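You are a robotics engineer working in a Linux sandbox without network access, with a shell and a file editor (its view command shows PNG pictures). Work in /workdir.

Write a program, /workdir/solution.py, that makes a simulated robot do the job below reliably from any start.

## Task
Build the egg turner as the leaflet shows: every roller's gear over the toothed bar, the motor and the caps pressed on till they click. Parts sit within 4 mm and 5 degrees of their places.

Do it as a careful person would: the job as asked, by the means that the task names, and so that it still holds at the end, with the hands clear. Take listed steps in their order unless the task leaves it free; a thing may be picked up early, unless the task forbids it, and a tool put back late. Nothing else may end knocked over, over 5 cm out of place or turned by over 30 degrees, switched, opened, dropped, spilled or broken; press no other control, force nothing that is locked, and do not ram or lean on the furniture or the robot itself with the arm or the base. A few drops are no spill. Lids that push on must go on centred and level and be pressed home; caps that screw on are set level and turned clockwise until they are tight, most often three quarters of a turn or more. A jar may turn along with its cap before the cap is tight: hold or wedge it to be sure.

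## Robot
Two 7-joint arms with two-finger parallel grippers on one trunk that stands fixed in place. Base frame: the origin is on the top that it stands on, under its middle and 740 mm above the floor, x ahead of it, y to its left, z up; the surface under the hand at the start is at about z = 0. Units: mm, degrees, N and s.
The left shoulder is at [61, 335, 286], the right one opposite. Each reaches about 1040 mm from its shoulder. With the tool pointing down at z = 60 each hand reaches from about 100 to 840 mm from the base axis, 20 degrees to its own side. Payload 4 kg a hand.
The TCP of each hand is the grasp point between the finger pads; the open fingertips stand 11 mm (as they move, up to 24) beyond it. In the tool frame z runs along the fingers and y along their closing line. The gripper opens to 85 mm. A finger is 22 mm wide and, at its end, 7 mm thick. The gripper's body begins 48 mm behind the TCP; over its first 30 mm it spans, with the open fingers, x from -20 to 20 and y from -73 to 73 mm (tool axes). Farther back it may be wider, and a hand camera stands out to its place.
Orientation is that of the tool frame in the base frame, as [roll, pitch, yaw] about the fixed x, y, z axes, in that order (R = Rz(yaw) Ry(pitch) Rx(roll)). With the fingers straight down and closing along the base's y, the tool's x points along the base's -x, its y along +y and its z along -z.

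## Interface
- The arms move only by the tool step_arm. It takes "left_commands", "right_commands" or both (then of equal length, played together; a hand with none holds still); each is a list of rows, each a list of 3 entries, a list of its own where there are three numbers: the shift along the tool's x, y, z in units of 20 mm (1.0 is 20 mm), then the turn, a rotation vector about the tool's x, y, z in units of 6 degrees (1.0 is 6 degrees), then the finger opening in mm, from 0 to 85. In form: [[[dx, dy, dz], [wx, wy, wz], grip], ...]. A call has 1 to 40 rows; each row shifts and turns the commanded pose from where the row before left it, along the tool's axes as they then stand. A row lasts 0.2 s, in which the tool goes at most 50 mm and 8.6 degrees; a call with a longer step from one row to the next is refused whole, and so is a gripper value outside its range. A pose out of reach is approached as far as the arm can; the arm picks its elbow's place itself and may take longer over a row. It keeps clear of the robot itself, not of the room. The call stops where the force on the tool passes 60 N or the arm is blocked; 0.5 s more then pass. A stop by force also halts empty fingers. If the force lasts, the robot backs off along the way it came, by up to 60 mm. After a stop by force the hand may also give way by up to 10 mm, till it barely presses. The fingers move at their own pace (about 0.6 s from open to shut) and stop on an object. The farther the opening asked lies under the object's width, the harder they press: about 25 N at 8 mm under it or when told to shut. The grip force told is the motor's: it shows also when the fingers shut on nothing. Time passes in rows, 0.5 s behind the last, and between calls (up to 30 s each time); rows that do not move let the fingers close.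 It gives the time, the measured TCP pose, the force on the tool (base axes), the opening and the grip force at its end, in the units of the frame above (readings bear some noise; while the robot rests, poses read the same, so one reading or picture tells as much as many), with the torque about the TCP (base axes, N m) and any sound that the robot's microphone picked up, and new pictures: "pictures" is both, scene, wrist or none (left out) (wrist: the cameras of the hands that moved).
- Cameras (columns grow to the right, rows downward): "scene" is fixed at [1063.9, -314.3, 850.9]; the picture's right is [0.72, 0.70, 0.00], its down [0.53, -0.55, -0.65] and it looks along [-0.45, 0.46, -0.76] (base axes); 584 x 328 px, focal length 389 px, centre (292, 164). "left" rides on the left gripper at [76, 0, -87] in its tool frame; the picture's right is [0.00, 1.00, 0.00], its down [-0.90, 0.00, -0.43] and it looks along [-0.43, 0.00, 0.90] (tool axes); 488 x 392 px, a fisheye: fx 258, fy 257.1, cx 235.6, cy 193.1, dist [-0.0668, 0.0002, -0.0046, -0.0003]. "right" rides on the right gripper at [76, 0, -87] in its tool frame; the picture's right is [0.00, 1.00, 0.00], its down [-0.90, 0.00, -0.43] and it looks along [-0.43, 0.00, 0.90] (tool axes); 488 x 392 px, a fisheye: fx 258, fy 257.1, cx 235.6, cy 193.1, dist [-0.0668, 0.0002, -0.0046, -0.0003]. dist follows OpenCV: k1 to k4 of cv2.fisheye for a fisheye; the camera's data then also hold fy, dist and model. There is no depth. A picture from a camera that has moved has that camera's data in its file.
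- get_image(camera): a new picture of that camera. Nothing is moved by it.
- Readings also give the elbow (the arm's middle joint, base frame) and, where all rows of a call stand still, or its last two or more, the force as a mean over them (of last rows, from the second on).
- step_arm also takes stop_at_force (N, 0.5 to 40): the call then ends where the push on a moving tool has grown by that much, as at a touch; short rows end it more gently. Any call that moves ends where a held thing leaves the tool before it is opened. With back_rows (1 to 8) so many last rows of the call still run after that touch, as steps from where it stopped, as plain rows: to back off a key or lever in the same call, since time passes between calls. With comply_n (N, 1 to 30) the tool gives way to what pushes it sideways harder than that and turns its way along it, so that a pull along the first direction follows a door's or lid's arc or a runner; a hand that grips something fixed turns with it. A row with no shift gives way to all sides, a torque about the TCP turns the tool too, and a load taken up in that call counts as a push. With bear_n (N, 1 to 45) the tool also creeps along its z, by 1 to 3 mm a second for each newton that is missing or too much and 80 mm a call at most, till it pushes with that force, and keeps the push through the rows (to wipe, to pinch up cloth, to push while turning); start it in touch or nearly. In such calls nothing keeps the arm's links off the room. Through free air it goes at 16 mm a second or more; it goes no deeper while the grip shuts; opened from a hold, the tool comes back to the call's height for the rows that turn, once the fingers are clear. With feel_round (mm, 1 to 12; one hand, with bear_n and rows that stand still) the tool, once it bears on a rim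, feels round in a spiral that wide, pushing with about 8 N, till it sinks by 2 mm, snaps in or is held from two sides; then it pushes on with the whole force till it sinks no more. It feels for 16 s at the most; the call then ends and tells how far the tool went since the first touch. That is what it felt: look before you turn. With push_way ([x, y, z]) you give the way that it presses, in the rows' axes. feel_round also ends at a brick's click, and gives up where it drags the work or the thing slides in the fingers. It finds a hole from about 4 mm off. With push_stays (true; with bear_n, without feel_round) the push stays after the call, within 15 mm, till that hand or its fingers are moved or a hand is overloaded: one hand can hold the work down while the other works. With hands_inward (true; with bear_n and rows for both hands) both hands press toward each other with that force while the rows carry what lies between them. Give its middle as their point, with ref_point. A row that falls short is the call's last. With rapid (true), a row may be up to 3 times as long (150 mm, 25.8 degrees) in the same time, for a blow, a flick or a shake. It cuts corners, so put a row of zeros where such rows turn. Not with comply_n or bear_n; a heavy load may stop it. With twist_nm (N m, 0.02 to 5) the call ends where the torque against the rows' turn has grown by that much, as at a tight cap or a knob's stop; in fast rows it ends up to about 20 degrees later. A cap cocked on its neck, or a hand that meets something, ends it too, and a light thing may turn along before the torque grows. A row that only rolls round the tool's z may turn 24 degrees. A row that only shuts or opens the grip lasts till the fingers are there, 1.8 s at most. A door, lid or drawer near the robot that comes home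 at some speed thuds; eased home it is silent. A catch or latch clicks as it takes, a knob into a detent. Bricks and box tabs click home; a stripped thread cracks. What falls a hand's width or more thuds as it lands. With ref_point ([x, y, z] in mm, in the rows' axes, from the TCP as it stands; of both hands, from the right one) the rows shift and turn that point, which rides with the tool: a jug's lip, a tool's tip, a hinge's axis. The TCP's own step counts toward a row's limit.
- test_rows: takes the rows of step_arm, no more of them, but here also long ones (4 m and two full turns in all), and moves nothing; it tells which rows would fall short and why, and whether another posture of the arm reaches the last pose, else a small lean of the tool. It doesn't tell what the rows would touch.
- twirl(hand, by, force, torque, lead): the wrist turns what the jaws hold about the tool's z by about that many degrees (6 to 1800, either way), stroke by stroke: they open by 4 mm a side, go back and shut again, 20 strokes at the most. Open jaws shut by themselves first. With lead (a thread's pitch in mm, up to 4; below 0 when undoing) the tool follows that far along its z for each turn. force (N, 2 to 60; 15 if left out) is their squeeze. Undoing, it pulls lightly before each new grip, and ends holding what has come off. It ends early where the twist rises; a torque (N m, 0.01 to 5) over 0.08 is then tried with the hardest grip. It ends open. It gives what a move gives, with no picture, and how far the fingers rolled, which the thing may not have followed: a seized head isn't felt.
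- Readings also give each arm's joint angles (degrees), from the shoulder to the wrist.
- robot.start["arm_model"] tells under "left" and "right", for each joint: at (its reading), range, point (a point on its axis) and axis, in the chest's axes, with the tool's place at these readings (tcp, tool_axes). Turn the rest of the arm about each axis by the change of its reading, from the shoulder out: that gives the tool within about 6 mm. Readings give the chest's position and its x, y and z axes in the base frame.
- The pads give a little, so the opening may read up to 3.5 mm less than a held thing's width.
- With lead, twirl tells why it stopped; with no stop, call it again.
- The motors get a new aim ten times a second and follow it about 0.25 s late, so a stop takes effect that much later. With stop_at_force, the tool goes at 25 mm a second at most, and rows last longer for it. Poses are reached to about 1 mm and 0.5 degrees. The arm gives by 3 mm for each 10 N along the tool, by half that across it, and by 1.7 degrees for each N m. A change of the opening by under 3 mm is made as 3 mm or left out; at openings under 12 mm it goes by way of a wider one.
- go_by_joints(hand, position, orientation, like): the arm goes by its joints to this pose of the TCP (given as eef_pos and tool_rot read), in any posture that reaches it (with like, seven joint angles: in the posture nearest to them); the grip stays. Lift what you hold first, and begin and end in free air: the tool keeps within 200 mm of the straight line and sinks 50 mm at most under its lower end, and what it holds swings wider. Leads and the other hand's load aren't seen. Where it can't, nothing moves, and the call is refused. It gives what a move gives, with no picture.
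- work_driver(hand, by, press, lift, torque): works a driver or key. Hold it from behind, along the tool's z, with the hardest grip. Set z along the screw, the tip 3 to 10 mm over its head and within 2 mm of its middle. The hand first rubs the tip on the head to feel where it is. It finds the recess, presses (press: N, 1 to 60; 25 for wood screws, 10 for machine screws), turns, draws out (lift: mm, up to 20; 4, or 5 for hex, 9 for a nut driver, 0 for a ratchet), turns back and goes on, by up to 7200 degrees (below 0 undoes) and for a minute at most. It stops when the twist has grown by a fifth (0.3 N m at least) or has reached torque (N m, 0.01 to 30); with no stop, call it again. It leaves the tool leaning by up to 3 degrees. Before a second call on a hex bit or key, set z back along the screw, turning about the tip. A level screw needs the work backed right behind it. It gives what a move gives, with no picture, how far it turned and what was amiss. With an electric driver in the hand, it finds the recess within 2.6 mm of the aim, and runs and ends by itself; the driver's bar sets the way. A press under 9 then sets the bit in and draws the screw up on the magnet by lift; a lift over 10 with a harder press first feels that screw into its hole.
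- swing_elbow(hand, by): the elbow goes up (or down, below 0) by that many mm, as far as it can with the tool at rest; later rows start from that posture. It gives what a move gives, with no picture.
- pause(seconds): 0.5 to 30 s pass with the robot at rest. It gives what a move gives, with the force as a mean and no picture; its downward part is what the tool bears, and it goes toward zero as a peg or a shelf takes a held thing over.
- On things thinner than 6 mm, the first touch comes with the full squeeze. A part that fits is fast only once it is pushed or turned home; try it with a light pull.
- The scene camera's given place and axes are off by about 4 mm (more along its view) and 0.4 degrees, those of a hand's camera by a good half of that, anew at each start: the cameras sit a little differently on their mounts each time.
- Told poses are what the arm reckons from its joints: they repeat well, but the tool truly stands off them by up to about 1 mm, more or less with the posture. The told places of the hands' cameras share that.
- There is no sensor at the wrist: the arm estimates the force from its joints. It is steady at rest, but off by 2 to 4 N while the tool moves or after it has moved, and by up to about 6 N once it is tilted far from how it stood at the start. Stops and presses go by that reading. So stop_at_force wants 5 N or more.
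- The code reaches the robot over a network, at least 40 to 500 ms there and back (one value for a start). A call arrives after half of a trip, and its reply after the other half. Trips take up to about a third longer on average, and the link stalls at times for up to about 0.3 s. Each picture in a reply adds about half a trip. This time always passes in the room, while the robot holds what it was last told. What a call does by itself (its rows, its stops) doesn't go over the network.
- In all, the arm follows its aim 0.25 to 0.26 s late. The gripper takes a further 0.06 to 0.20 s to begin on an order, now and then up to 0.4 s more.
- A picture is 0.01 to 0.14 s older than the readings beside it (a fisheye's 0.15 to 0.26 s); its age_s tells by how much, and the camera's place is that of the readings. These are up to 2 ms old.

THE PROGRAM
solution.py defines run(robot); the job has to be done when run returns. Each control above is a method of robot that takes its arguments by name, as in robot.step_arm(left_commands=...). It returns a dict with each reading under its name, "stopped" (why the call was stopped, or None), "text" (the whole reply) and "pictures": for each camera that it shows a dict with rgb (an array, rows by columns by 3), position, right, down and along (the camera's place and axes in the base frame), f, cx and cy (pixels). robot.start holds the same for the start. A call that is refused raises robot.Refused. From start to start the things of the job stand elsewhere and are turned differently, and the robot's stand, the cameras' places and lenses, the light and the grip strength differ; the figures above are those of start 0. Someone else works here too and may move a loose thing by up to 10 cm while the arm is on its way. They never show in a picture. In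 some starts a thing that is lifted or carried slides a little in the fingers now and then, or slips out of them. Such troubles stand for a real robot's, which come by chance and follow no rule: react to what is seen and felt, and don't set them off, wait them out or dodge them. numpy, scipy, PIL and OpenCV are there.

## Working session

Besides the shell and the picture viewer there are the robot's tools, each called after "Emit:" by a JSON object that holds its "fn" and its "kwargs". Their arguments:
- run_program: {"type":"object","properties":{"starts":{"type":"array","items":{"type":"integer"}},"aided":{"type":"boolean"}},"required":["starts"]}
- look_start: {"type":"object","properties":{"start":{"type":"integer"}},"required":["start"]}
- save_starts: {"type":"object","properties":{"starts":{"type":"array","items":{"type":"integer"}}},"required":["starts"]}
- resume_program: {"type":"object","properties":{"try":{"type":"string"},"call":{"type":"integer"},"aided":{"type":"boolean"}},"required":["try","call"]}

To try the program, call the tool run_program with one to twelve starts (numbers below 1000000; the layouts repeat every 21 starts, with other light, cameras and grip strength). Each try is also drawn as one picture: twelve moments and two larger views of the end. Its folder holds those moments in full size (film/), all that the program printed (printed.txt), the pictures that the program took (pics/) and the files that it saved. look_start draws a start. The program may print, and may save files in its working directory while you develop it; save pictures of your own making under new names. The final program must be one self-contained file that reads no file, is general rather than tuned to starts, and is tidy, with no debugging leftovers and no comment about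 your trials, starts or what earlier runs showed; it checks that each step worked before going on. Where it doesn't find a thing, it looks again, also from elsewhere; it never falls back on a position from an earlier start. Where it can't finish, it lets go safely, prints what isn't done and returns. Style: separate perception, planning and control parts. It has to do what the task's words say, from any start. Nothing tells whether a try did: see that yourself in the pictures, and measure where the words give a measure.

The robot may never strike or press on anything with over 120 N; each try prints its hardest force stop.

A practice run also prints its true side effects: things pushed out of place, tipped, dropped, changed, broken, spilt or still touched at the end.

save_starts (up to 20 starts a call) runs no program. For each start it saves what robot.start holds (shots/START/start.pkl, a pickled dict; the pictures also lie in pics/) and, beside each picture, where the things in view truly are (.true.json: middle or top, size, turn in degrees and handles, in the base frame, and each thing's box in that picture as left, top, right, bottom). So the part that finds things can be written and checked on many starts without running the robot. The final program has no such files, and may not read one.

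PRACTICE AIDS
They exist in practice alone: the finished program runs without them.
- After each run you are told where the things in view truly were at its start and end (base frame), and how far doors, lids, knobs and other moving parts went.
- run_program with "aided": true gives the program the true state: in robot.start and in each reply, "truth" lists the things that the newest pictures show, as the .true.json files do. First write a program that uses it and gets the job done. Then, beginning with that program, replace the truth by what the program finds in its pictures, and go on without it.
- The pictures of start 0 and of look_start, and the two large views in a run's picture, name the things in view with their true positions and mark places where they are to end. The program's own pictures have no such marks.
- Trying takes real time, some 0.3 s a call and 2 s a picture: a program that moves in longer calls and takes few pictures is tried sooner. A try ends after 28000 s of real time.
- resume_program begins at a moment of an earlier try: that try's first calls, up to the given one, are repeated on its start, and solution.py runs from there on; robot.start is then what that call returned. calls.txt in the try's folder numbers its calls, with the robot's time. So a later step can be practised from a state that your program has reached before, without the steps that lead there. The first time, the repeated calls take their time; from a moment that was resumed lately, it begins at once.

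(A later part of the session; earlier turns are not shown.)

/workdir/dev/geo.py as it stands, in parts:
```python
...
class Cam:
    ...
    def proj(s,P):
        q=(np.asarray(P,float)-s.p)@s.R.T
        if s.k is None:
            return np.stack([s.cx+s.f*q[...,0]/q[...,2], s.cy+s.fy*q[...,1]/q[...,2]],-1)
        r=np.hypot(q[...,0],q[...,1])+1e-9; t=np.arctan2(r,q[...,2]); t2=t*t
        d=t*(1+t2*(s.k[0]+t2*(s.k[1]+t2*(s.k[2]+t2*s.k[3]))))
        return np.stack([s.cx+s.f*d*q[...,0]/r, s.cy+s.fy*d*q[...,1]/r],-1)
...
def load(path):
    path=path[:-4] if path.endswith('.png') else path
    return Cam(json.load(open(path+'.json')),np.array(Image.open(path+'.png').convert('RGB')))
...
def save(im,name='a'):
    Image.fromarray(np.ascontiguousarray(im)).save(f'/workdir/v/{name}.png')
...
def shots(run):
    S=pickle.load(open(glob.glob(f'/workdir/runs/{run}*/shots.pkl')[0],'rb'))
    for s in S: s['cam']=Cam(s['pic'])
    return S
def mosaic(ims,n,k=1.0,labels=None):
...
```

```bash
cd /workdir; cat dev/geo.py; cat dev/fitlib.py; cat dev/m_frame.py
```

```text
import numpy as np, cv2, json, glob, os
from PIL import Image
class Cam:
    def __init__(s,d,rgb=None):
        s.p=np.array(d['position'],float)
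        R=np.array([d['right'],d['down'],d['along']],float)
        u,_,vt=np.linalg.svd(R); s.R=u@vt
        s.f=d['f']; s.fy=d.get('fy',d['f']); s.cx=d['cx']; s.cy=d['cy']
        s.k=np.array(d['dist'],float) if d.get('model')=='fisheye' else None
        s.rgb=d.get('rgb') if rgb is None else rgb
    def proj(s,P):
        q=(np.asarray(P,float)-s.p)@s.R.T
        if s.k is None:
            return np.stack([s.cx+s.f*q[...,0]/q[...,2], s.cy+s.fy*q[...,1]/q[...,2]],-1)
        r=np.hypot(q[...,0],q[...,1])+1e-9; t=np.arctan2(r,q[...,2]); t2=t*t
        d=t*(1+t2*(s.k[0]+t2*(s.k[1]+t2*(s.k[2]+t2*s.k[3]))))
        return np.stack([s.cx+s.f*d*q[...,0]/r, s.cy+s.fy*d*q[...,1]/r],-1)
    def ray(s,uv):
        uv=np.asarray(uv,float); x=(uv[...,0]-s.cx)/s.f; y=(uv[...,1]-s.cy)/s.fy
        if s.k is None: q=np.stack([x,y,np.ones_like(x)],-1)
        else:
            d=np.hypot(x,y)+1e-9; t=d.copy()
            for _ in range(12):
                t2=t*t; t=d/(1+t2*(s.k[0]+t2*(s.k[1]+t2*(s.k[2]+t2*s.k[3]))))
            q=np.stack([np.sin(t)*x/d,np.sin(t)*y/d,np.cos(t)],-1)
        q=q/np.linalg.norm(q,axis=-1,keepdims=True)
        return q@s.R
    def hit(s,uv,z):
        r=s.ray(uv); return s.p+r*((z-s.p[2])/r[...,2])[...,None]
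    def warp(s,o,a,b,w,h,interp=cv2.INTER_CUBIC):
        j,i=np.meshgrid(np.arange(w),np.arange(h))
        P=np.asarray(o,float)+j[...,None]*np.asarray(a,float)+i[...,None]*np.asarray(b,float)
        uv=s.proj(P).astype(np.float32)
        return cv2.remap(s.rgb,uv[...,0],uv[...,1],interp)
def load(path):
    path=path[:-4] if path.endswith('.png') else path
    return Cam(json.load(open(path+'.json')),np.array(Image.open(path+'.png').convert('RGB')))
def tri(cams,uvs):
    A=np.zeros((3,3));b=np.zeros(3)
    for c,uv in zip(cams,uvs):
        r=c.ray(uv);M=np.eye(3)-np.outer(r,r);A+=M;b+=M@c.p
    P=np.linalg.solve(A,b)
    return P,[np.round(c.proj(P)-np.array(uv),1) for c,uv in zip(cams,uvs)]
def top(c,x0,x1,y0,y1,z,k=2,grid=0):
    """picture: columns = +y, rows = +x"""
    im=c.warp([x0,y0,z],[0,1/k,0],[1/k,0,0],int((y1-y0)*k),int((x1-x0)*k)).copy()
    if grid:
        for x in np.arange(np.ceil(x0/grid)*grid,x1,grid):
            r=int((x-x0)*k); cv2.line(im,(0,r),(8,r),(255,0,255),1); cv2.putText(im,str(int(x)),(10,r+4),0,0.4,(255,0,255),1)
        for y in np.arange(np.ceil(y0/grid)*grid,y1,grid):
            r=int((y-y0)*k); cv2.line(im,(r,0),(r,8),(255,0,255),1); cv2.putText(im,str(int(y)),(r-10,20),0,0.4,(255,0,255),1)
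    return im
def save(im,name='a'):
    Image.fromarray(np.ascontiguousarray(im)).save(f'/workdir/v/{name}.png')
import pickle
def shots(run):
    S=pickle.load(open(glob.glob(f'/workdir/runs/{run}*/shots.pkl')[0],'rb'))
    for s in S: s['cam']=Cam(s['pic'])
    return S
def mosaic(ims,n,k=1.0,labels=None):
    ims=[cv2.resize(np.ascontiguousarray(i),None,fx=k,fy=k,interpolation=cv2.INTER_CUBIC) if k!=1 else i.copy() for i in ims]
    h=max(i.shape[0] for i in ims);w=max(i.shape[1] for i in ims)
    W=np.zeros((h*((len(ims)+n-1)//n),w*n,3),np.uint8)
    for j,i in enumerate(ims):
        if labels is not None: cv2.putText(i,str(labels[j]),(4,16),0,0.55,(255,0,255),2)
        W[j//n*h:j//n*h+i.shape[0],j%n*w:j%n*w+i.shape[1]]=i
    return W
from geo import *
np.seterr(invalid="ignore");np.set_printoptions(precision=2,suppress=True,linewidth=150)
from scipy.spatial import ConvexHull
from scipy.spatial.transform import Rotation as Rot
from scipy.optimize import least_squares
from scipy.ndimage import map_coordinates
def box(x0,x1,y0,y1,z0,z1): return np.array([[x,y,z] for x in (x0,x1) for y in (y0,y1) for z in (z0,z1)],float)
def lathe(prof,at=(0,0,0),axis=2,n=20):
    a=(np.arange(n)+.5)*2*np.pi/n; k=2/(1+np.cos(np.pi/n))
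    P=np.array([[k*r*np.cos(t),k*r*np.sin(t),h] for r,h in prof for t in a])
    return np.roll(P,(axis+1)%3,axis=1)+np.array(at,float)
def tooth(a0,a1,b0,b1,z0,z1,c0,c1,cz,swap=False):
    prof=[(a0,z0),(a1,z0)]+([(a1,z1-cz),(a1-c1,z1)] if c1 else [(a1,z1)])+([(a0+c0,z1),(a0,z1-cz)] if c0 else [(a0,z1)])
    return np.array([[b,a,z] if swap else [a,b,z] for a,z in prof for b in (b0,b1)],float)
class Solid:
    def __init__(s,V):
        h=ConvexHull(V);eq=h.equations;s.V=V
        s.planes=np.unique(np.round(eq,5),axis=0);E=[];N=[]
        for i,(sx,nb) in enumerate(zip(h.simplices,h.neighbors)):
            for k,j in enumerate(nb):
                if j>i and eq[i,:3]@eq[j,:3]<0.9999: E.append(np.delete(sx,k));N.append((eq[i,:3],eq[j,:3]))
        s.E=np.array(E);s.N=np.array(N)
def cast(solids,c,rays):
    best=np.full(len(rays),np.inf);nrm=np.zeros((len(rays),3));who=np.full(len(rays),-1)
    for k,s in enumerate(solids):
        den=rays@s.planes[:,:3].T;den[np.abs(den)<1e-12]=1e-12
        t=-(s.planes[:,:3]@c+s.planes[:,3])/den
        tin=np.where(den<0,t,-np.inf);f=tin.argmax(1);a=tin[np.arange(len(rays)),f];b=np.where(den>0,t,np.inf).min(1)
        m=(a<b)&(a>0)&(a<best);best[m]=a[m];nrm[m]=s.planes[f[m],:3];who[m]=k
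    return best,nrm,who
def finger_mask(w=85):
    m=np.ones((392,488),np.uint8)
    m[300:]=0
    cv2.fillPoly(m,[np.array([[122,227],[150,227],[156,275],[150,310],[20,310],[40,280],[95,268]]),np.array([[352,227],[321,227],[316,275],[322,310],[460,310],[440,280],[380,268]])],0)
    j,i=np.meshgrid(np.arange(488),np.arange(392));m[np.hypot(j-235.6,i-193)>232]=0
    m[:5]=0;m[:,:5]=0;m[:,-5:]=0
    return m>0
MASK=finger_mask()
def samples(solids,cam,R,t,step=2.5,clean=2.5,mask=MASK):
    """returns ids (global vertex a, b, t), silhouette flag, image normal (outward), uv"""
    c=R.T@(cam.p-t);A=[];B=[];T=[];off=0;VV=np.vstack([s.V for s in solids])
    for s in solids:
        a,b=s.V[s.E[:,0]],s.V[s.E[:,1]];v=c-(a+b)/2
        f=np.einsum('ekj,ej->ek',s.N,v)>0;sharp=(s.N[:,0]*s.N[:,1]).sum(1)<0.8
        for e in np.nonzero((f[:,0]!=f[:,1])|(f[:,0]&f[:,1]&sharp))[0]:
            L=np.linalg.norm(b[e]-a[e]);n=max(1,int(L/step));tt=(np.arange(n)+.5)/n
            A+=[off+s.E[e,0]]*n;B+=[off+s.E[e,1]]*n;T+=list(tt)
        off+=len(s.V)
    A,B,T=np.array(A),np.array(B),np.array(T)
    P=VV[A]+(VV[B]-VV[A])*T[:,None];D=VV[B]-VV[A];D/=np.linalg.norm(D,axis=1)[:,None]
    uv=cam.proj(P@R.T+t);d=cam.proj((P+D*.1)@R.T+t)-uv;ln=np.linalg.norm(d,axis=1);d/=ln[:,None]+1e-12;n=np.c_[-d[:,1],d[:,0]]
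    ij=np.round(uv).astype(int);ok=(ij[:,0]>=0)&(ij[:,0]<mask.shape[1])&(ij[:,1]>=0)&(ij[:,1]<mask.shape[0])&(ln>0.02)
    ok[ok]=mask[ij[ok,1],ij[ok,0]]
    A,B,T,P,uv,n=[x[ok] for x in (A,B,T,P,uv,n)]
    dist=np.linalg.norm(P-c,axis=1)
    H=[cast(solids,c,cam.ray(uv+n*k)@R) for k in (-clean,-.15,.15,clean)]
    d0,d1=H[1][0],H[2][0];near=np.minimum(d0,d1)
    with np.errstate(invalid='ignore'):
        vis=np.abs(near-dist)<1.5
        edge=(np.abs(d0-d1)>2)|((H[1][1]*H[2][1]).sum(1)<0.8)
        same=lambda a,b:(np.isinf(a[0])&np.isinf(b[0]))|(((a[1]*b[1]).sum(1)>0.3)&((a[2]==b[2])|((a[1]*b[1]).sum(1)>0.99))&(((a[1]*b[1]).sum(1)>0.8))&(np.abs(a[0]-b[0])<12))
    sil=np.isinf(d0)!=np.isinf(d1);cl=same(H[0],H[1])&same(H[2],H[3])
    n=np.where((d0>d1)[:,None],-n,n);ok=vis&edge
    return dict(A=A[ok],B=B[ok],T=T[ok],sil=sil[ok],clean=cl[ok],n=n[ok],uv=uv[ok])
def search(img,uv,n,rng,signed=False):
    s=np.arange(-rng-1,rng+1.01,.25);tg=np.c_[-n[:,1],n[:,0]];img=img.reshape(img.shape[:2]+(-1,))
    prof=0
    for k in (-1,0,1):
        q=uv[:,None]+n[:,None]*s[None,:,None]+k*tg[:,None]
        prof=prof+np.stack([map_coordinates(img[...,c],[q[...,1],q[...,0]],order=1,mode='nearest') for c in range(img.shape[2])],-1)/3
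    g=prof[:,:-6]-prof[:,6:];s=s[3:-3]
    g=g[...,0] if signed else np.linalg.norm(g,axis=2)
    k=g[:,1:-1].argmax(1)+1;r=np.arange(len(k));a,b,c=g[r,k-1],g[r,k],g[r,k+1]
    ok=(b>=a)&(b>=c);o=s[k]+.25*np.clip(.5*(a-c)/(a-2*b+c-1e-9),-1,1)
    return o,np.where(ok,b,0)
M0=np.array([[0,1,0],[-0.9028,0,-0.4301],[-0.4301,0,0.9028]]);C0=np.array([75.7,0,-87.25])
def corrected(s,m,mode='cam'):
    """m: mount shift (tool axes, 3) and turn (deg, 3)"""
    c=Cam(s['pic'])
    if mode=='tool': c.p=s['p']+s['R']@C0;c.R=M0@s['R'].T
    Rt=c.R.T@M0
    c.p=c.p+Rt@m[:3];c.R=M0@Rot.from_rotvec(np.radians(m[3:6])).as_matrix().T@Rt.T
    return c
def rz(a): return Rot.from_euler('z',a,degrees=True).as_matrix()
def draw(cam,sm,k=3,crop=None,o=None):
    im=cv2.resize(cam.rgb,None,fx=k,fy=k,interpolation=cv2.INTER_CUBIC)
    for i,p in enumerate(sm['uv']):
        q=((p+.5)*k-.5);cv2.circle(im,(int(q[0]*16),int(q[1]*16)),14,(255,0,255) if sm['sil'][i] else (0,90,255),-1,cv2.LINE_AA,4)
    return im if crop is None else im[crop[2]*k:crop[3]*k,crop[0]*k:crop[1]*k]
def bundle(S,model,G,free,pose,mount,rngs=(5,3,2,1.5,1.5),mode='cam',freemount=True,thr=10,per=False,verbose=True,freepose=(0,1,2,3),feat=None,mask=MASK):
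    G=dict(G);pose=np.array(pose,float);mount=np.array(mount,float);bias=0.;ex=np.zeros((len(S),3));fp=list(freepose)
    for rng in rngs:
        solids=[Solid(v) for v in model(G)];obs=[]
        for i,s in enumerate(S):
            cam=corrected(s,mount,mode);cam.p=cam.p+ex[i];sm=samples(solids,cam,rz(pose[3]),pose[:3],mask=mask)
            keep=sm['sil'] if rng>2.5 else sm['clean']
            sm={k:v[keep] for k,v in sm.items()}
            o,g=search(cam.rgb.astype(np.float32) if feat is None else feat(cam.rgb),sm['uv'],sm['n'],rng)
            ok=g>np.where(sm['sil'],2*thr,thr);sm['q']=sm['uv']+sm['n']*o[:,None];obs.append({k:v[ok] for k,v in sm.items()})
        def unpack(x):
            g=dict(G);g.update(zip(free,x[:len(free)]));x=x[len(free):];p=pose.copy();p[fp]=x[:len(fp)];x=x[len(fp):]
            return g,p,x[0],(x[1:7] if freemount else mount),(x[7:].reshape(-1,3) if per else ex)
        def res(x,split=False):
            g,p,b,m,e=unpack(x);VV=np.vstack(model(g))@rz(p[3]).T+p[:3];out=[]
            for i,(s,o) in enumerate(zip(S,obs)):
                cam=corrected(s,m,mode);cam.p=cam.p+e[i]
                P=VV[o['A']]+(VV[o['B']]-VV[o['A']])*o['T'][:,None]
                out.append(((o['q']-cam.proj(P))*o['n']).sum(1)-b*o['sil'])
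            if split: return out
            return np.concatenate(out+[(x-x0)*.1]+([e.ravel()*1.0] if per else []))
        x0=np.r_[[G[k] for k in free],pose[fp],bias,mount,ex.ravel() if per else []]
        r=least_squares(res,x0,loss='cauchy',f_scale=max(.4,rng/4),max_nfev=12)
        G,pose,bias,mount,ex=unpack(r.x);rr=np.concatenate(res(r.x,True))
        if verbose: print('rng',rng,'n',len(rr),'mad %.3f'%(1.48*np.median(np.abs(rr))),'bias %.2f'%bias,'pose',pose.round(2),'mount',mount.round(2))
    if verbose: print({k:round(float(G[k]),2) for k in free})
    return G,pose,mount,ex
from fitlib import *
G=dict(L=130,W=90,P=190,t=3,wi=74,H=34,pitch=36,u0=0,nw=3,nd=24,ch=2,cz=3,ei=122,eh=52,e0=-55,e1=45,s0=-35,s1=20,sw=2.5,sd=42,sc=2,scz=3,lowh=20,pu=117,pv=82,pr=3,ph=50,
  mu=155,mv=0,mr=4.5,mh=11,ribv=28,ribw=1,ribl=13.5,ribh=7,r1a=59,r1b=61.5,r1h=6,r2a=74,r2b=76.5,rend=184,rstart=-121)
def model(g):
    class A: pass
    a=A();a.__dict__.update(g);S=[box(-a.L,a.P,-a.W,a.W,0,a.t)]
    us=a.u0+(np.arange(6)-2.5)*a.pitch
    for v0,v1 in ((a.wi,a.W),(-a.W,-a.wi)):
        S.append(box(-a.L,a.L,v0,v1,0,a.nd))
        for k in range(7):
            S.append(tooth(-a.L if k==0 else us[k-1]+a.nw,a.L if k==6 else us[k]-a.nw,v0,v1,1,a.H,a.ch*(k>0),a.ch*(k<6),a.cz))
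    for u0,u1 in ((a.ei,a.L),(-a.L,-a.ei)):
        S.append(box(u0,u1,a.e0,a.e1,0,a.sd))
        for k,(v0,v1) in enumerate(((a.e0,a.s0-a.sw),(a.s0+a.sw,a.s1-a.sw),(a.s1+a.sw,a.e1))):
            S.append(tooth(v0,v1,u0,u1,1,a.eh,a.sc*(k>0),a.sc*(k<2),a.scz,True))
    S.append(box(-a.L,-a.ei,a.e1,a.wi,0,a.lowh))
    for su in (1,-1):
        for sv in (1,-1): S.append(lathe([(a.pr,20),(a.pr,a.ph-2),(a.pr-1.2,a.ph)],(su*a.pu,sv*a.pv,0)))
    S.append(lathe([(a.mr,1),(a.mr,a.mh-1.5),(a.mr-1,a.mh)],(a.mu,a.mv,0)))
    for sv in (1,-1): S.append(box(a.mu-a.ribl,a.mu+a.ribl,a.mv+sv*a.ribv-a.ribw,a.mv+sv*a.ribv+a.ribw,1,a.ribh))
    S.append(box(a.rstart,a.rend,a.r1a,a.r1b,1,a.r1h));S.append(box(a.L,a.rend,a.r2a,a.r2b,1,a.r1h))
    return S
if __name__=='__main__':
    np.set_printoptions(precision=2,suppress=True,linewidth=150)
    S=shots('005')[8:29]
    for mode in ('tool','cam'):
        g,pose,m,ex=bundle(S,model,G,['L','W','P','H','t','wi','eh','pitch','u0'],[529.5,150,9,90],np.zeros(6),mode=mode,rngs=(5,3,2,2))
    pickle.dump((g,pose,m),open('f.pkl','wb'))
    sol=[Solid(v) for v in model(g)];ims=[]
    for i,cr in ((15,(140,440,90,290)),(17,(140,440,20,220)),(22,(140,440,20,220)),(19,(20,320,100,300))):
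        cam=corrected(S[i-8],m);ims.append(draw(cam,samples(sol,cam,rz(pose[3]),pose[:3]),3,cr))
    save(mosaic(ims,2))
```

View /workdir/start0/pics/000_scene.png

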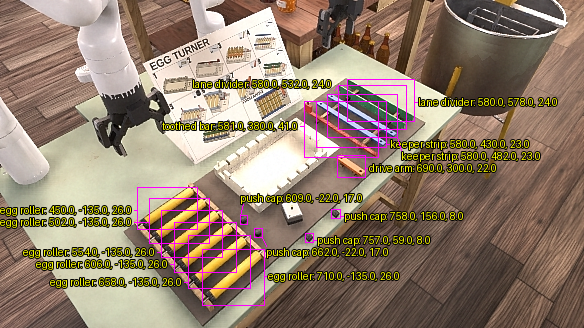

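```bash
cd /workdir; for s in 21 14 2; do echo == $s; head -c 1800 runs/008_start$s/printed.txt; head -8 runs/008_start$s/calls.txt | cut -c1-260; done; python -c "
import pickle,numpy as np
np.set_printoptions(precision=1,suppress=True,linewidth=150)
for i in range(21):
    s=pickle.load(open(f'shots/{i}/start.pkl','rb'))
    print(i,np.array(s['left_eef_pos']),np.array(s['left_tool_rot']),np.array(s['left_joint angles']),np.array(s['right_eef_pos']),np.array(s['right_joint angles']))
print(s['arm_model'])
"
```

```text
== 21
MISS left [590. 410. 250.] [-101.4   64.8  -61.2   15.4   -8.8 -121.4] None [-39.9, 69.0, -120.2, 90.7, 66.0, 117.4, 175.3]
MISS left [590. 120. 250.] [-101.6 -222.8  -61.    15.6   -8.8 -121. ] None [-39.6, 69.0, -120.0, 90.8, 65.9, 117.3, 175.4]
                                                                                                                                                                                                                                                                                                                                                                                                                                                                                                                                                                                                                                                                                                                                                                                                                                                                                                                                                                                                                                                                                                                                                                                                                                                                                                                                                                                                                                                                                                                                                                                                                1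 5.6 s step_arm
2 8.2 s step_arm
3 10.2 s step_arm
4 11.0 s step_arm
5 15.9 s step_arm
6 19.5 s step_arm
7 23.0 s step_arm
8 26.6 s step_arm
== 14
MISS right [ 590. -170.  250.] [ -74.5  151.1  -54.3   16.2   -8.3 -124.6] None [42.3, 65.8, 119.5, 88.4, -63.7, 117.4, -175.5]
MISS left [590. 410. 250.] [ -84.1   46.9  -66.5   16.3   -8.1 -127.2] None [-41.3, 67.6, -118.5, 86.6, 66.8, 117.3, 175.2]
MISS right [ 450. -330.  230.] [  52.3   -7.3  -52.2   -0.1    0.4 -125. ] None [42.1, 65.8, 119.4, 88.8, -63.5, 117.3, -175.5]
MISS left [590. 120. 250.] [ -84.5 -241.3  -66.6   16.3   -8.  -126.7] None [-41.0, 67.6, -118.4, 86.6, 66.7, 117.3, 175.4]
MISS right [509. 120. 120.] [-439.2   -7.7 -160.3   -0.4   -0.3  -35. ] None [43.0, 66.1, 119.8, 89.5, -63.5, 116.8, -175.6]
MISS right [509. 120. 120.] [  -8.3  438.5 -159.6   -0.6    0.1 -125. ] None [43.2, 66.1, 119.8, 89.8, -63.5, 116.8, -175.6]
MISS right [509. 120. 130.] [ 1.   0.6 -2.4  0.3  0.1 -0.1] None [68.3, 65.2, 69.6, 56.4, -58.7, 88.2, 15.3]
                                                                                                                                                                                                                                                                                                                                                                                                                                                                                                                                                                                                                                                                                                                                                                                                                                                                                                                                                                         1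 2.4 s step_arm
2 4.7 s step_arm
3 5.6 s step_arm
4 6.4 s step_arm
5 11.1 s step_arm
6 14.6 s step_arm
7 18.0 s step_arm
8 21.1 s step_arm
== 2
MISS left [590. 410. 250.] [ -84.9   49.1  -49.7   16.2   -8.2 -126. ] None [136.1, -70.0, 60.2, 90.7, 67.1, 117.4, 175.3]
MISS left [590. 120. 250.] [ -85.2 -239.2  -48.8   16.3   -8.2 -125.6] None [136.3, -70.0, 60.4, 90.9, 67.1, 117.3, 175.5]
MISS left [712.9  28.4 101.1] [-47.7 -35.3 -18.6  -0.2  -3.4   0. ] None [175.2, -76.5, 93.6, 58.5, 79.5, 88.1, -28.5]
MISS left [450. 520. 230.] [-0.2  1.1 -2.2  0.2 -0.2 -0.1] None [108.3, -62.5, 76.0, 96.4, 60.8, 99.6, -30.8]
                                                                                                                                                                                                                                                                                                                                                                                                                                                                                                                                                                                                                                                                                                                                                                                                                                                                                                                                                                                                                                                                                                                                                                                                                                                                                                                                                                             1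 5.6 s step_arm
2 7.7 s step_arm
3 10.1 s step_arm
4 10.8 s step_arm
5 15.6 s step_arm
6 19.0 s step_arm
7 22.4 s step_arm
8 25.7 s step_arm
0 [508.5 422.8 289. ] [180.    0.  179.9] [  11.    23.1   34.2   84.1  -13.1   76.8 -155.9] [ 441.5 -127.7  260.6] [  2.   23.7 -37.4  90.8  15.   70.7 138. ]
1 [480.5 410.  323.1] [180.    0.  179.9] [  33.2   25.3   68.    85.6  -23.5   84.8 -145.1] [365.1 -92.  343.7] [ 25.5  11.2 -15.3  87.7   2.9  81.6 138.9]
2 [460.7 289.1 270.4] [-180.     0.1 -179.9] [133.8 -49.7  80.6  97.5  48.9  92.2 124.2] [365.2 -90.9 362.1] [ 24.   11.1 -17.4  84.4   3.3  85.  138.6]
3 [481.7 252.2 270.2] [-179.9    0.   179.9] [-22.3  25.4 -48.2  90.1  19.4  73.3 151.3] [451.2 -88.7 283.2] [ 12.4  24.7 -29.3  82.8  12.2  75.6 137.6]
4 [501.4 418.1 299.4] [180.    0.  179.9] [  28.7   28.9   64.6   84.8  -26.1   82.7 -143.5] [366.1 -87.4 336. ] [ 22.3  12.2 -20.1  88.1   4.3  80.4 137.3]
5 [399.9 228.  333.2] [-180.    -0.1 -179.8] [-40.9  33.2 -94.3  93.3  33.1  89.7 125.3] [ 437.6 -141.5  326. ] [  0.6  19.1 -36.4  83.8  11.3  80.7 142.6]
6 [481.2 388.1 267.5] [ 180.    0. -180.] [  19.6   20.    38.3   93.3  -13.    71.2 -158.7] [455.9 -61.4 259.2] [ 20.3  27.  -21.6  82.3  10.2  72.5 137.1]
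7 [449.6 306.1 325.2] [-180.     0.1 -179.9] [-47.2  31.4 -82.4  88.9  31.2  86.8 144.2] [374.  -44.4 326.4] [ 34.2  16.4 -10.8  83.9   3.1  80.  134.8]
8 [442.6 315.6 275.2] [-180.     0.  -179.9] [-49.4  36.1 -84.6  97.1  36.4  81.1 139.5] [371.6 -56.2 319.8] [ 31.6  15.3 -12.6  86.6   3.4  78.3 135.5]
9 [461.6 286.9 285.7] [-179.9    0.1  180. ] [-37.2  26.3 -64.   92.4  24.2  76.5 149.9] [374.5 -33.1 272.3] [ 39.7  19.   -4.8  90.1   1.6  71.  135.2]
10 [444.2 313.9 328.1] [-180.     0.1  180. ] [-49.6  31.2 -83.9  89.5  31.   87.2 145.1] [375.7 -19.  259.7] [ 41.6  20.8  -4.   89.7   1.5  69.5 134.2]
11 [458.6 292.  341. ] [-180.     0.1 -180. ] [-41.1  26.5 -72.2  84.8  25.2  86.8 149.4] [374.6 -32.9 289. ] [ 38.8  18.3  -6.   87.9   2.   73.9 134.9]
12 [505.4 371.2 312.7] [-179.9    0.3  179.9] [  36.3   28.9   68.1   83.7  -27.    85.  -148.5] [ 448.  -102.2  266.8] [  9.8  24.4 -30.4  86.8  12.6  72.3 138.2]
13 [434.1 326.9 345.4] [180.    0.1 179.9] [-53.4  34.5 -92.6  88.4  34.5  92.7 142.2] [374.8 -30.1 308.6] [ 40.1  17.9  -4.7  84.7   1.5  77.5 135.2]
14 [453.6 298.9 311.1] [ 179.8    0.1 -180. ] [-31.8  18.3 -49.1  90.6  14.3  77.6 161.1] [ 479.1 -553.2  288.2] [  -5.7   25.7   35.4   80.7  -14.9   78.2 -138.6]
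15 [436.9 323.1 282.4] [-180.     0.1  180. ] [-51.9  36.7 -87.7  97.2  37.   82.8 139.4] [ 445.1 -114.4  259. ] [  5.7  24.3 -34.3  89.3  14.3  70.7 137.6]
16 [446.8 310.8 309.5] [ 180.     0.  -179.9] [-48.5  38.7 -91.3  91.7  38.7  89.4 136.4] [ 443.7 -121.   282.6] [  3.4  23.  -36.6  87.2  14.   74.4 138.4]
17 [486.3 332.2 304.4] [-180.     0.1 -179.9] [-43.7  33.6 -73.7  85.7  32.3  84.6 149.7] [ 437.3 -140.8  321.4] [ -2.4  20.4 -41.5  84.3  13.7  80.5 140.6]
18 [445.9 447.2 255.2] [180.    0.1 179.9] [   9.5   17.2   35.    98.7  -10.6   67.3 -151.6] [374.1 -40.7 354.7] [ 42.2  15.7  -0.4  79.1   0.1  85.2 137.4]
19 [519.2 431.9 260.7] [180.   0. 180.] [  22.9   32.    58.6   85.8  -27.5   77.8 -142.3] [457.3 -48.2 257. ] [ 22.9  28.  -19.8  80.7   9.6  72.8 136.6]
20 [549.3 375.7 261.8] [180.   0. 180.] [  21.9   31.1   45.7   81.   -22.3   77.1 -155.4] [372.5 -55.7 356.6] [ 33.3  14.7 -10.7  80.5   2.8  85.1 136.1]
{'left': {'at': [21.89, 31.11, 45.67, 80.97, -22.25, 77.12, -155.44], 'range': [[-175.0, 175.0], [-126.0, 126.0], [-175.0, 175.0], [2.0, 145.0], [-175.0, 175.0], [-117.0, 117.0], [-175.0, 175.0]], 'point': [[60.0, 330.0, -128.3], [62.0, 335.0, 0.0], [165.2, 300.4, 180.2], [268.0, 254.3, 357.9], [454.9, 333.1, 309.3], [548.9, 375.9, 285.7], [549.1, 375.8, 118.3]], 'axis': [[0.0, 0.0, -1.0], [0.3728, 0.9279, 0.0], [0.4794, -0.1926, 0.8562], [-0.3079, 0.8767, 0.3696], [0.8869, 0.4051, -0.2222], [-0.4154, 0.9096, 0.0004], [0.0006, 0.0007, -1.0]], 'slides': [False, False, False, False, False, False, False], 'tcp': [549.1, 375.9, -23.8], 'tool_axes': [[-1.0, 0.0003, -0.0006], [0.0003, 1.0, 0.0007], [0.0006, 0.0007, -1.0]]}, 'right': {'at': [33.29, 14.69, -10.67, 80.55, 2.79, 85.07, 136.11], 'range': [[-175.0, 175.0], [-126.0, 126.0], [-175.0, 175.0], [2.0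, 145.0], [-175.0, 175.0], [-117.0, 117.0], [-175.0, 175.0]], 'point': [[60.0, -330.0, -128.3], [62.9, -334.5, 0.0], [111.0, -310.5, 203.5], [151.3, -276.6, 407.3], [296.6, -128.2, 389.5], [372.6, -54.9, 380.3], [372.5, -55.1, 212.8]], 'axis': [[0.0, 0.0, 1.0], [-0.5488, 0.8359, 0.0], [-0.212, -0.1392, -0.9673], [-0.6891, 0.7232, 0.047], [-0.7184, -0.6902, 0.087], [-0.6929, 0.721, -0.0016], [-0.0003, 0.0019, 1.0]], 'slides': [False, False, False, False, False, False, False], 'tcp': [372.6, -55.4, 70.8], 'tool_axes': [[-1.0, 0.0005, -0.0003], [0.0005, 1.0, -0.0019], [0.0003, -0.0019, -1.0]]}}
```

```bash
cd /workdir/dev; cat > /tmp/a.py <<'E'
from geo import *
ims=[];lab=[]
for st in (21,2,3,5,8,10,14,16):
    D=pickle.load(open(f'/workdir/runs/008_start{st}/shots.pkl','rb'))
    S=D['shots']
    ims.append(S[0]['pic']['rgb']);lab.append(f'{st} over')
    if st in(21,2,3,5): ims.append(S[4]['pic']['rgb']);lab.append(f'{st} cal')
save(mosaic(ims,4,0.9,lab))
E
PYTHONPATH=. python /tmp/a.py
```

```text
Traceback (most recent call last):
  File "/tmp/a.py", line 1, in <module>
    from geo import *
  File "/workdir/dev/geo.py", line 1, in <module>
    import numpy as np, cv2, json, glob, os
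ModuleNotFoundError: No module named 'cv2'
```

View /workdir/v/a.png

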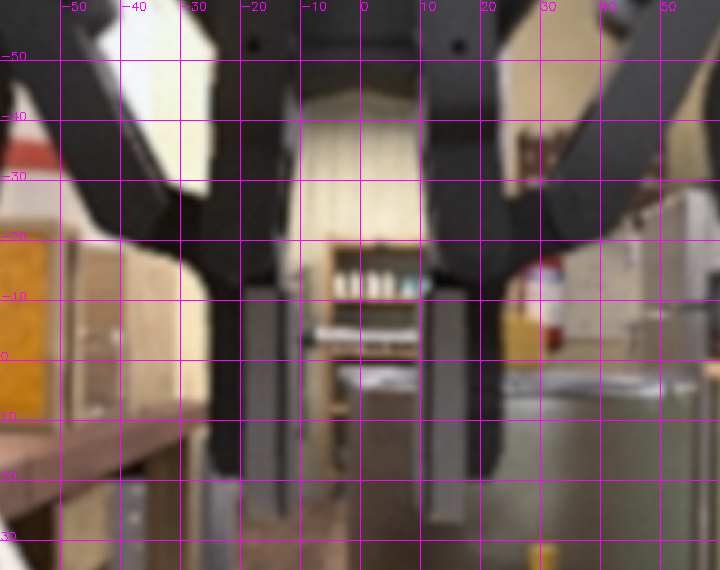

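```bash
cd /workdir/dev; echo $PYTHONPATH; cp /tmp/a.py t.py; python t.py
```

```text
(no output)
```

View /workdir/v/a.png

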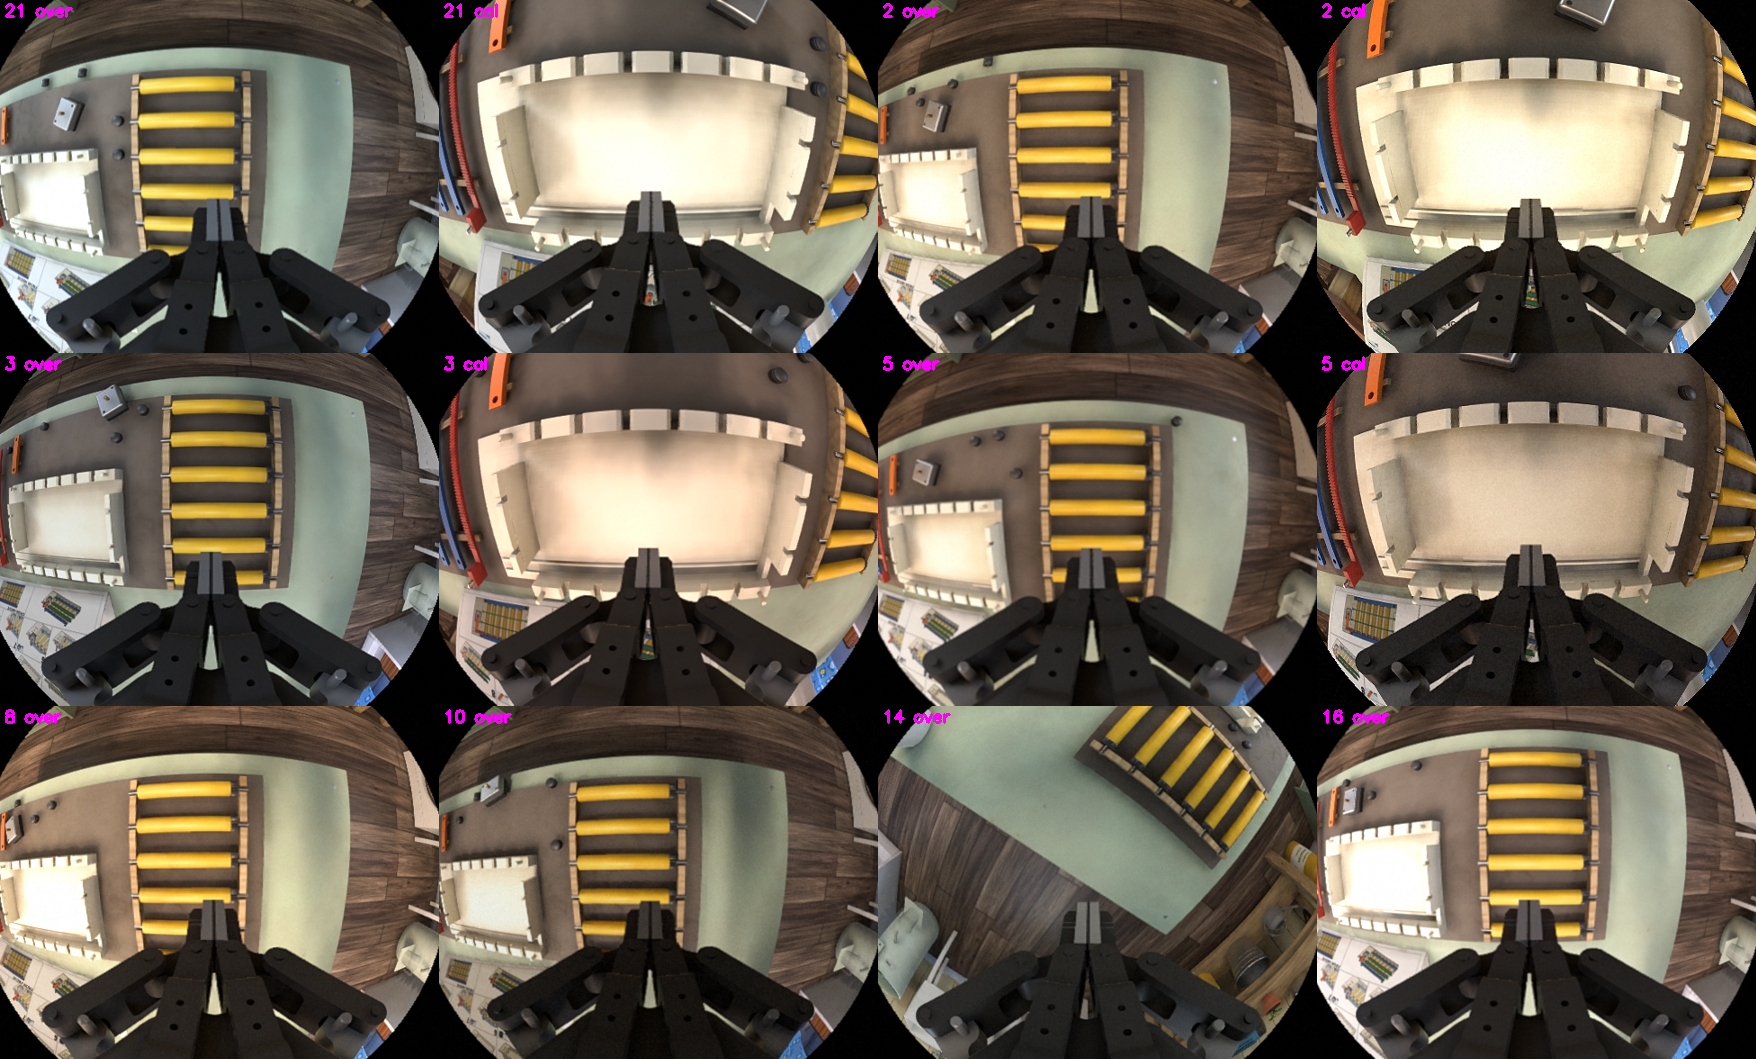

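```bash
cd /workdir/dev; cat > t.py <<'E'
from geo import *
np.set_printoptions(precision=2,suppress=True,linewidth=150)
from scipy.spatial.transform import Rotation as Rot
ims=[];lab=[]
for st in (21,2,3,5,8,10,14,16):
    D=pickle.load(open(f'/workdir/runs/008_start{st}/shots.pkl','rb'))
    S=D['shots']
    for side in ('left','right'):
        M=[]
        for s in S:
            if s['side']!=side: continue
            c=Cam(s['pic']);T=s['pose'];M.append(np.r_[T[:3,:3].T@(c.p-T[:3,3]),Rot.from_matrix(T[:3,:3].T@c.R.T@np.array([[0,1,0],[-0.9028,0,-0.4301],[-0.4301,0,0.9028]])).as_rotvec(degrees=True)])
        print(st,side,np.mean(M,0),np.std(M,0).max().round(2),c.f,c.fy,c.cx,c.cy,c.k)
    for s in S:
        if s['tag']=='cap':
            c=Cam(s['pic']);uv=c.proj(s['cap']['centre']);u,v=np.clip(uv.round().astype(int),24,360)
            u=int(np.clip(round(uv[0]),24,460))
            ims.append(cv2.resize(c.rgb[v-24:v+24,u-24:u+24],None,fx=3,fy=3,interpolation=cv2.INTER_CUBIC));lab.append(f"{st}:{s['cap']['centre'][0]:.0f},{s['cap']['centre'][1]:.0f},{s['cap']['centre'][2]:.0f}")
save(mosaic(ims,8,1,lab))
E
python t.py
```

```text
21 left [ 75.72   0.14 -87.25   0.     0.01   0.03] 0.24 258.0 257.1 235.6 193.1 [-0.07  0.   -0.   -0.  ]
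21 right [ 76.24  -0.12 -87.17  -0.04   0.01   0.  ] 0.37 258.0 257.1 235.6 193.1 [-0.07  0.   -0.   -0.  ]
2 left [ 75.88  -0.12 -87.15  -0.03  -0.05  -0.02] 0.23 258.0 257.1 235.6 193.1 [-0.07  0.   -0.   -0.  ]
2 right [ 75.57  -0.45 -87.36  -0.02  -0.06  -0.  ] 0.71 258.0 257.1 235.6 193.1 [-0.07  0.   -0.   -0.  ]
3 left [ 75.79   0.04 -87.19   0.01  -0.01   0.04] 0.26 258.0 257.1 235.6 193.1 [-0.07  0.   -0.   -0.  ]
3 right [ 76.12  -0.51 -87.41  -0.    -0.01   0.04] 0.55 258.0 257.1 235.6 193.1 [-0.07  0.   -0.   -0.  ]
5 left [ 75.63   0.07 -87.38  -0.     0.01  -0.03] 0.39 258.0 257.1 235.6 193.1 [-0.07  0.   -0.   -0.  ]
5 right [ 76.67   0.21 -87.35  -0.02   0.01  -0.03] 0.53 258.0 257.1 235.6 193.1 [-0.07  0.   -0.   -0.  ]
8 left [ 75.55   0.05 -87.34  -0.    -0.01   0.03] 0.28 258.0 257.1 235.6 193.1 [-0.07  0.   -0.   -0.  ]
8 right [ 75.84   0.43 -87.57   0.     0.     0.04] 0.54 258.0 257.1 235.6 193.1 [-0.07  0.   -0.   -0.  ]
10 left [ 75.66   0.   -87.17   0.01  -0.01   0.  ] 0.27 258.0 257.1 235.6 193.1 [-0.07  0.   -0.   -0.  ]
10 right [ 75.56   0.59 -87.56   0.01   0.     0.02] 0.44 258.0 257.1 235.6 193.1 [-0.07  0.   -0.   -0.  ]
14 left [ 75.65  -0.03 -87.27   0.03   0.01   0.07] 0.23 258.0 257.1 235.6 193.1 [-0.07  0.   -0.   -0.  ]
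14 right [ 75.45   0.19 -87.6    0.     0.03   0.08] 0.67 258.0 257.1 235.6 193.1 [-0.07  0.   -0.   -0.  ]
16 left [ 75.65  -0.06 -87.26  -0.02  -0.02   0.06] 0.19 258.0 257.1 235.6 193.1 [-0.07  0.   -0.   -0.  ]
16 right [ 75.57   0.52 -87.31  -0.03  -0.     0.09] 0.66 258.0 257.1 235.6 193.1 [-0.07  0.   -0.   -0.  ]
```

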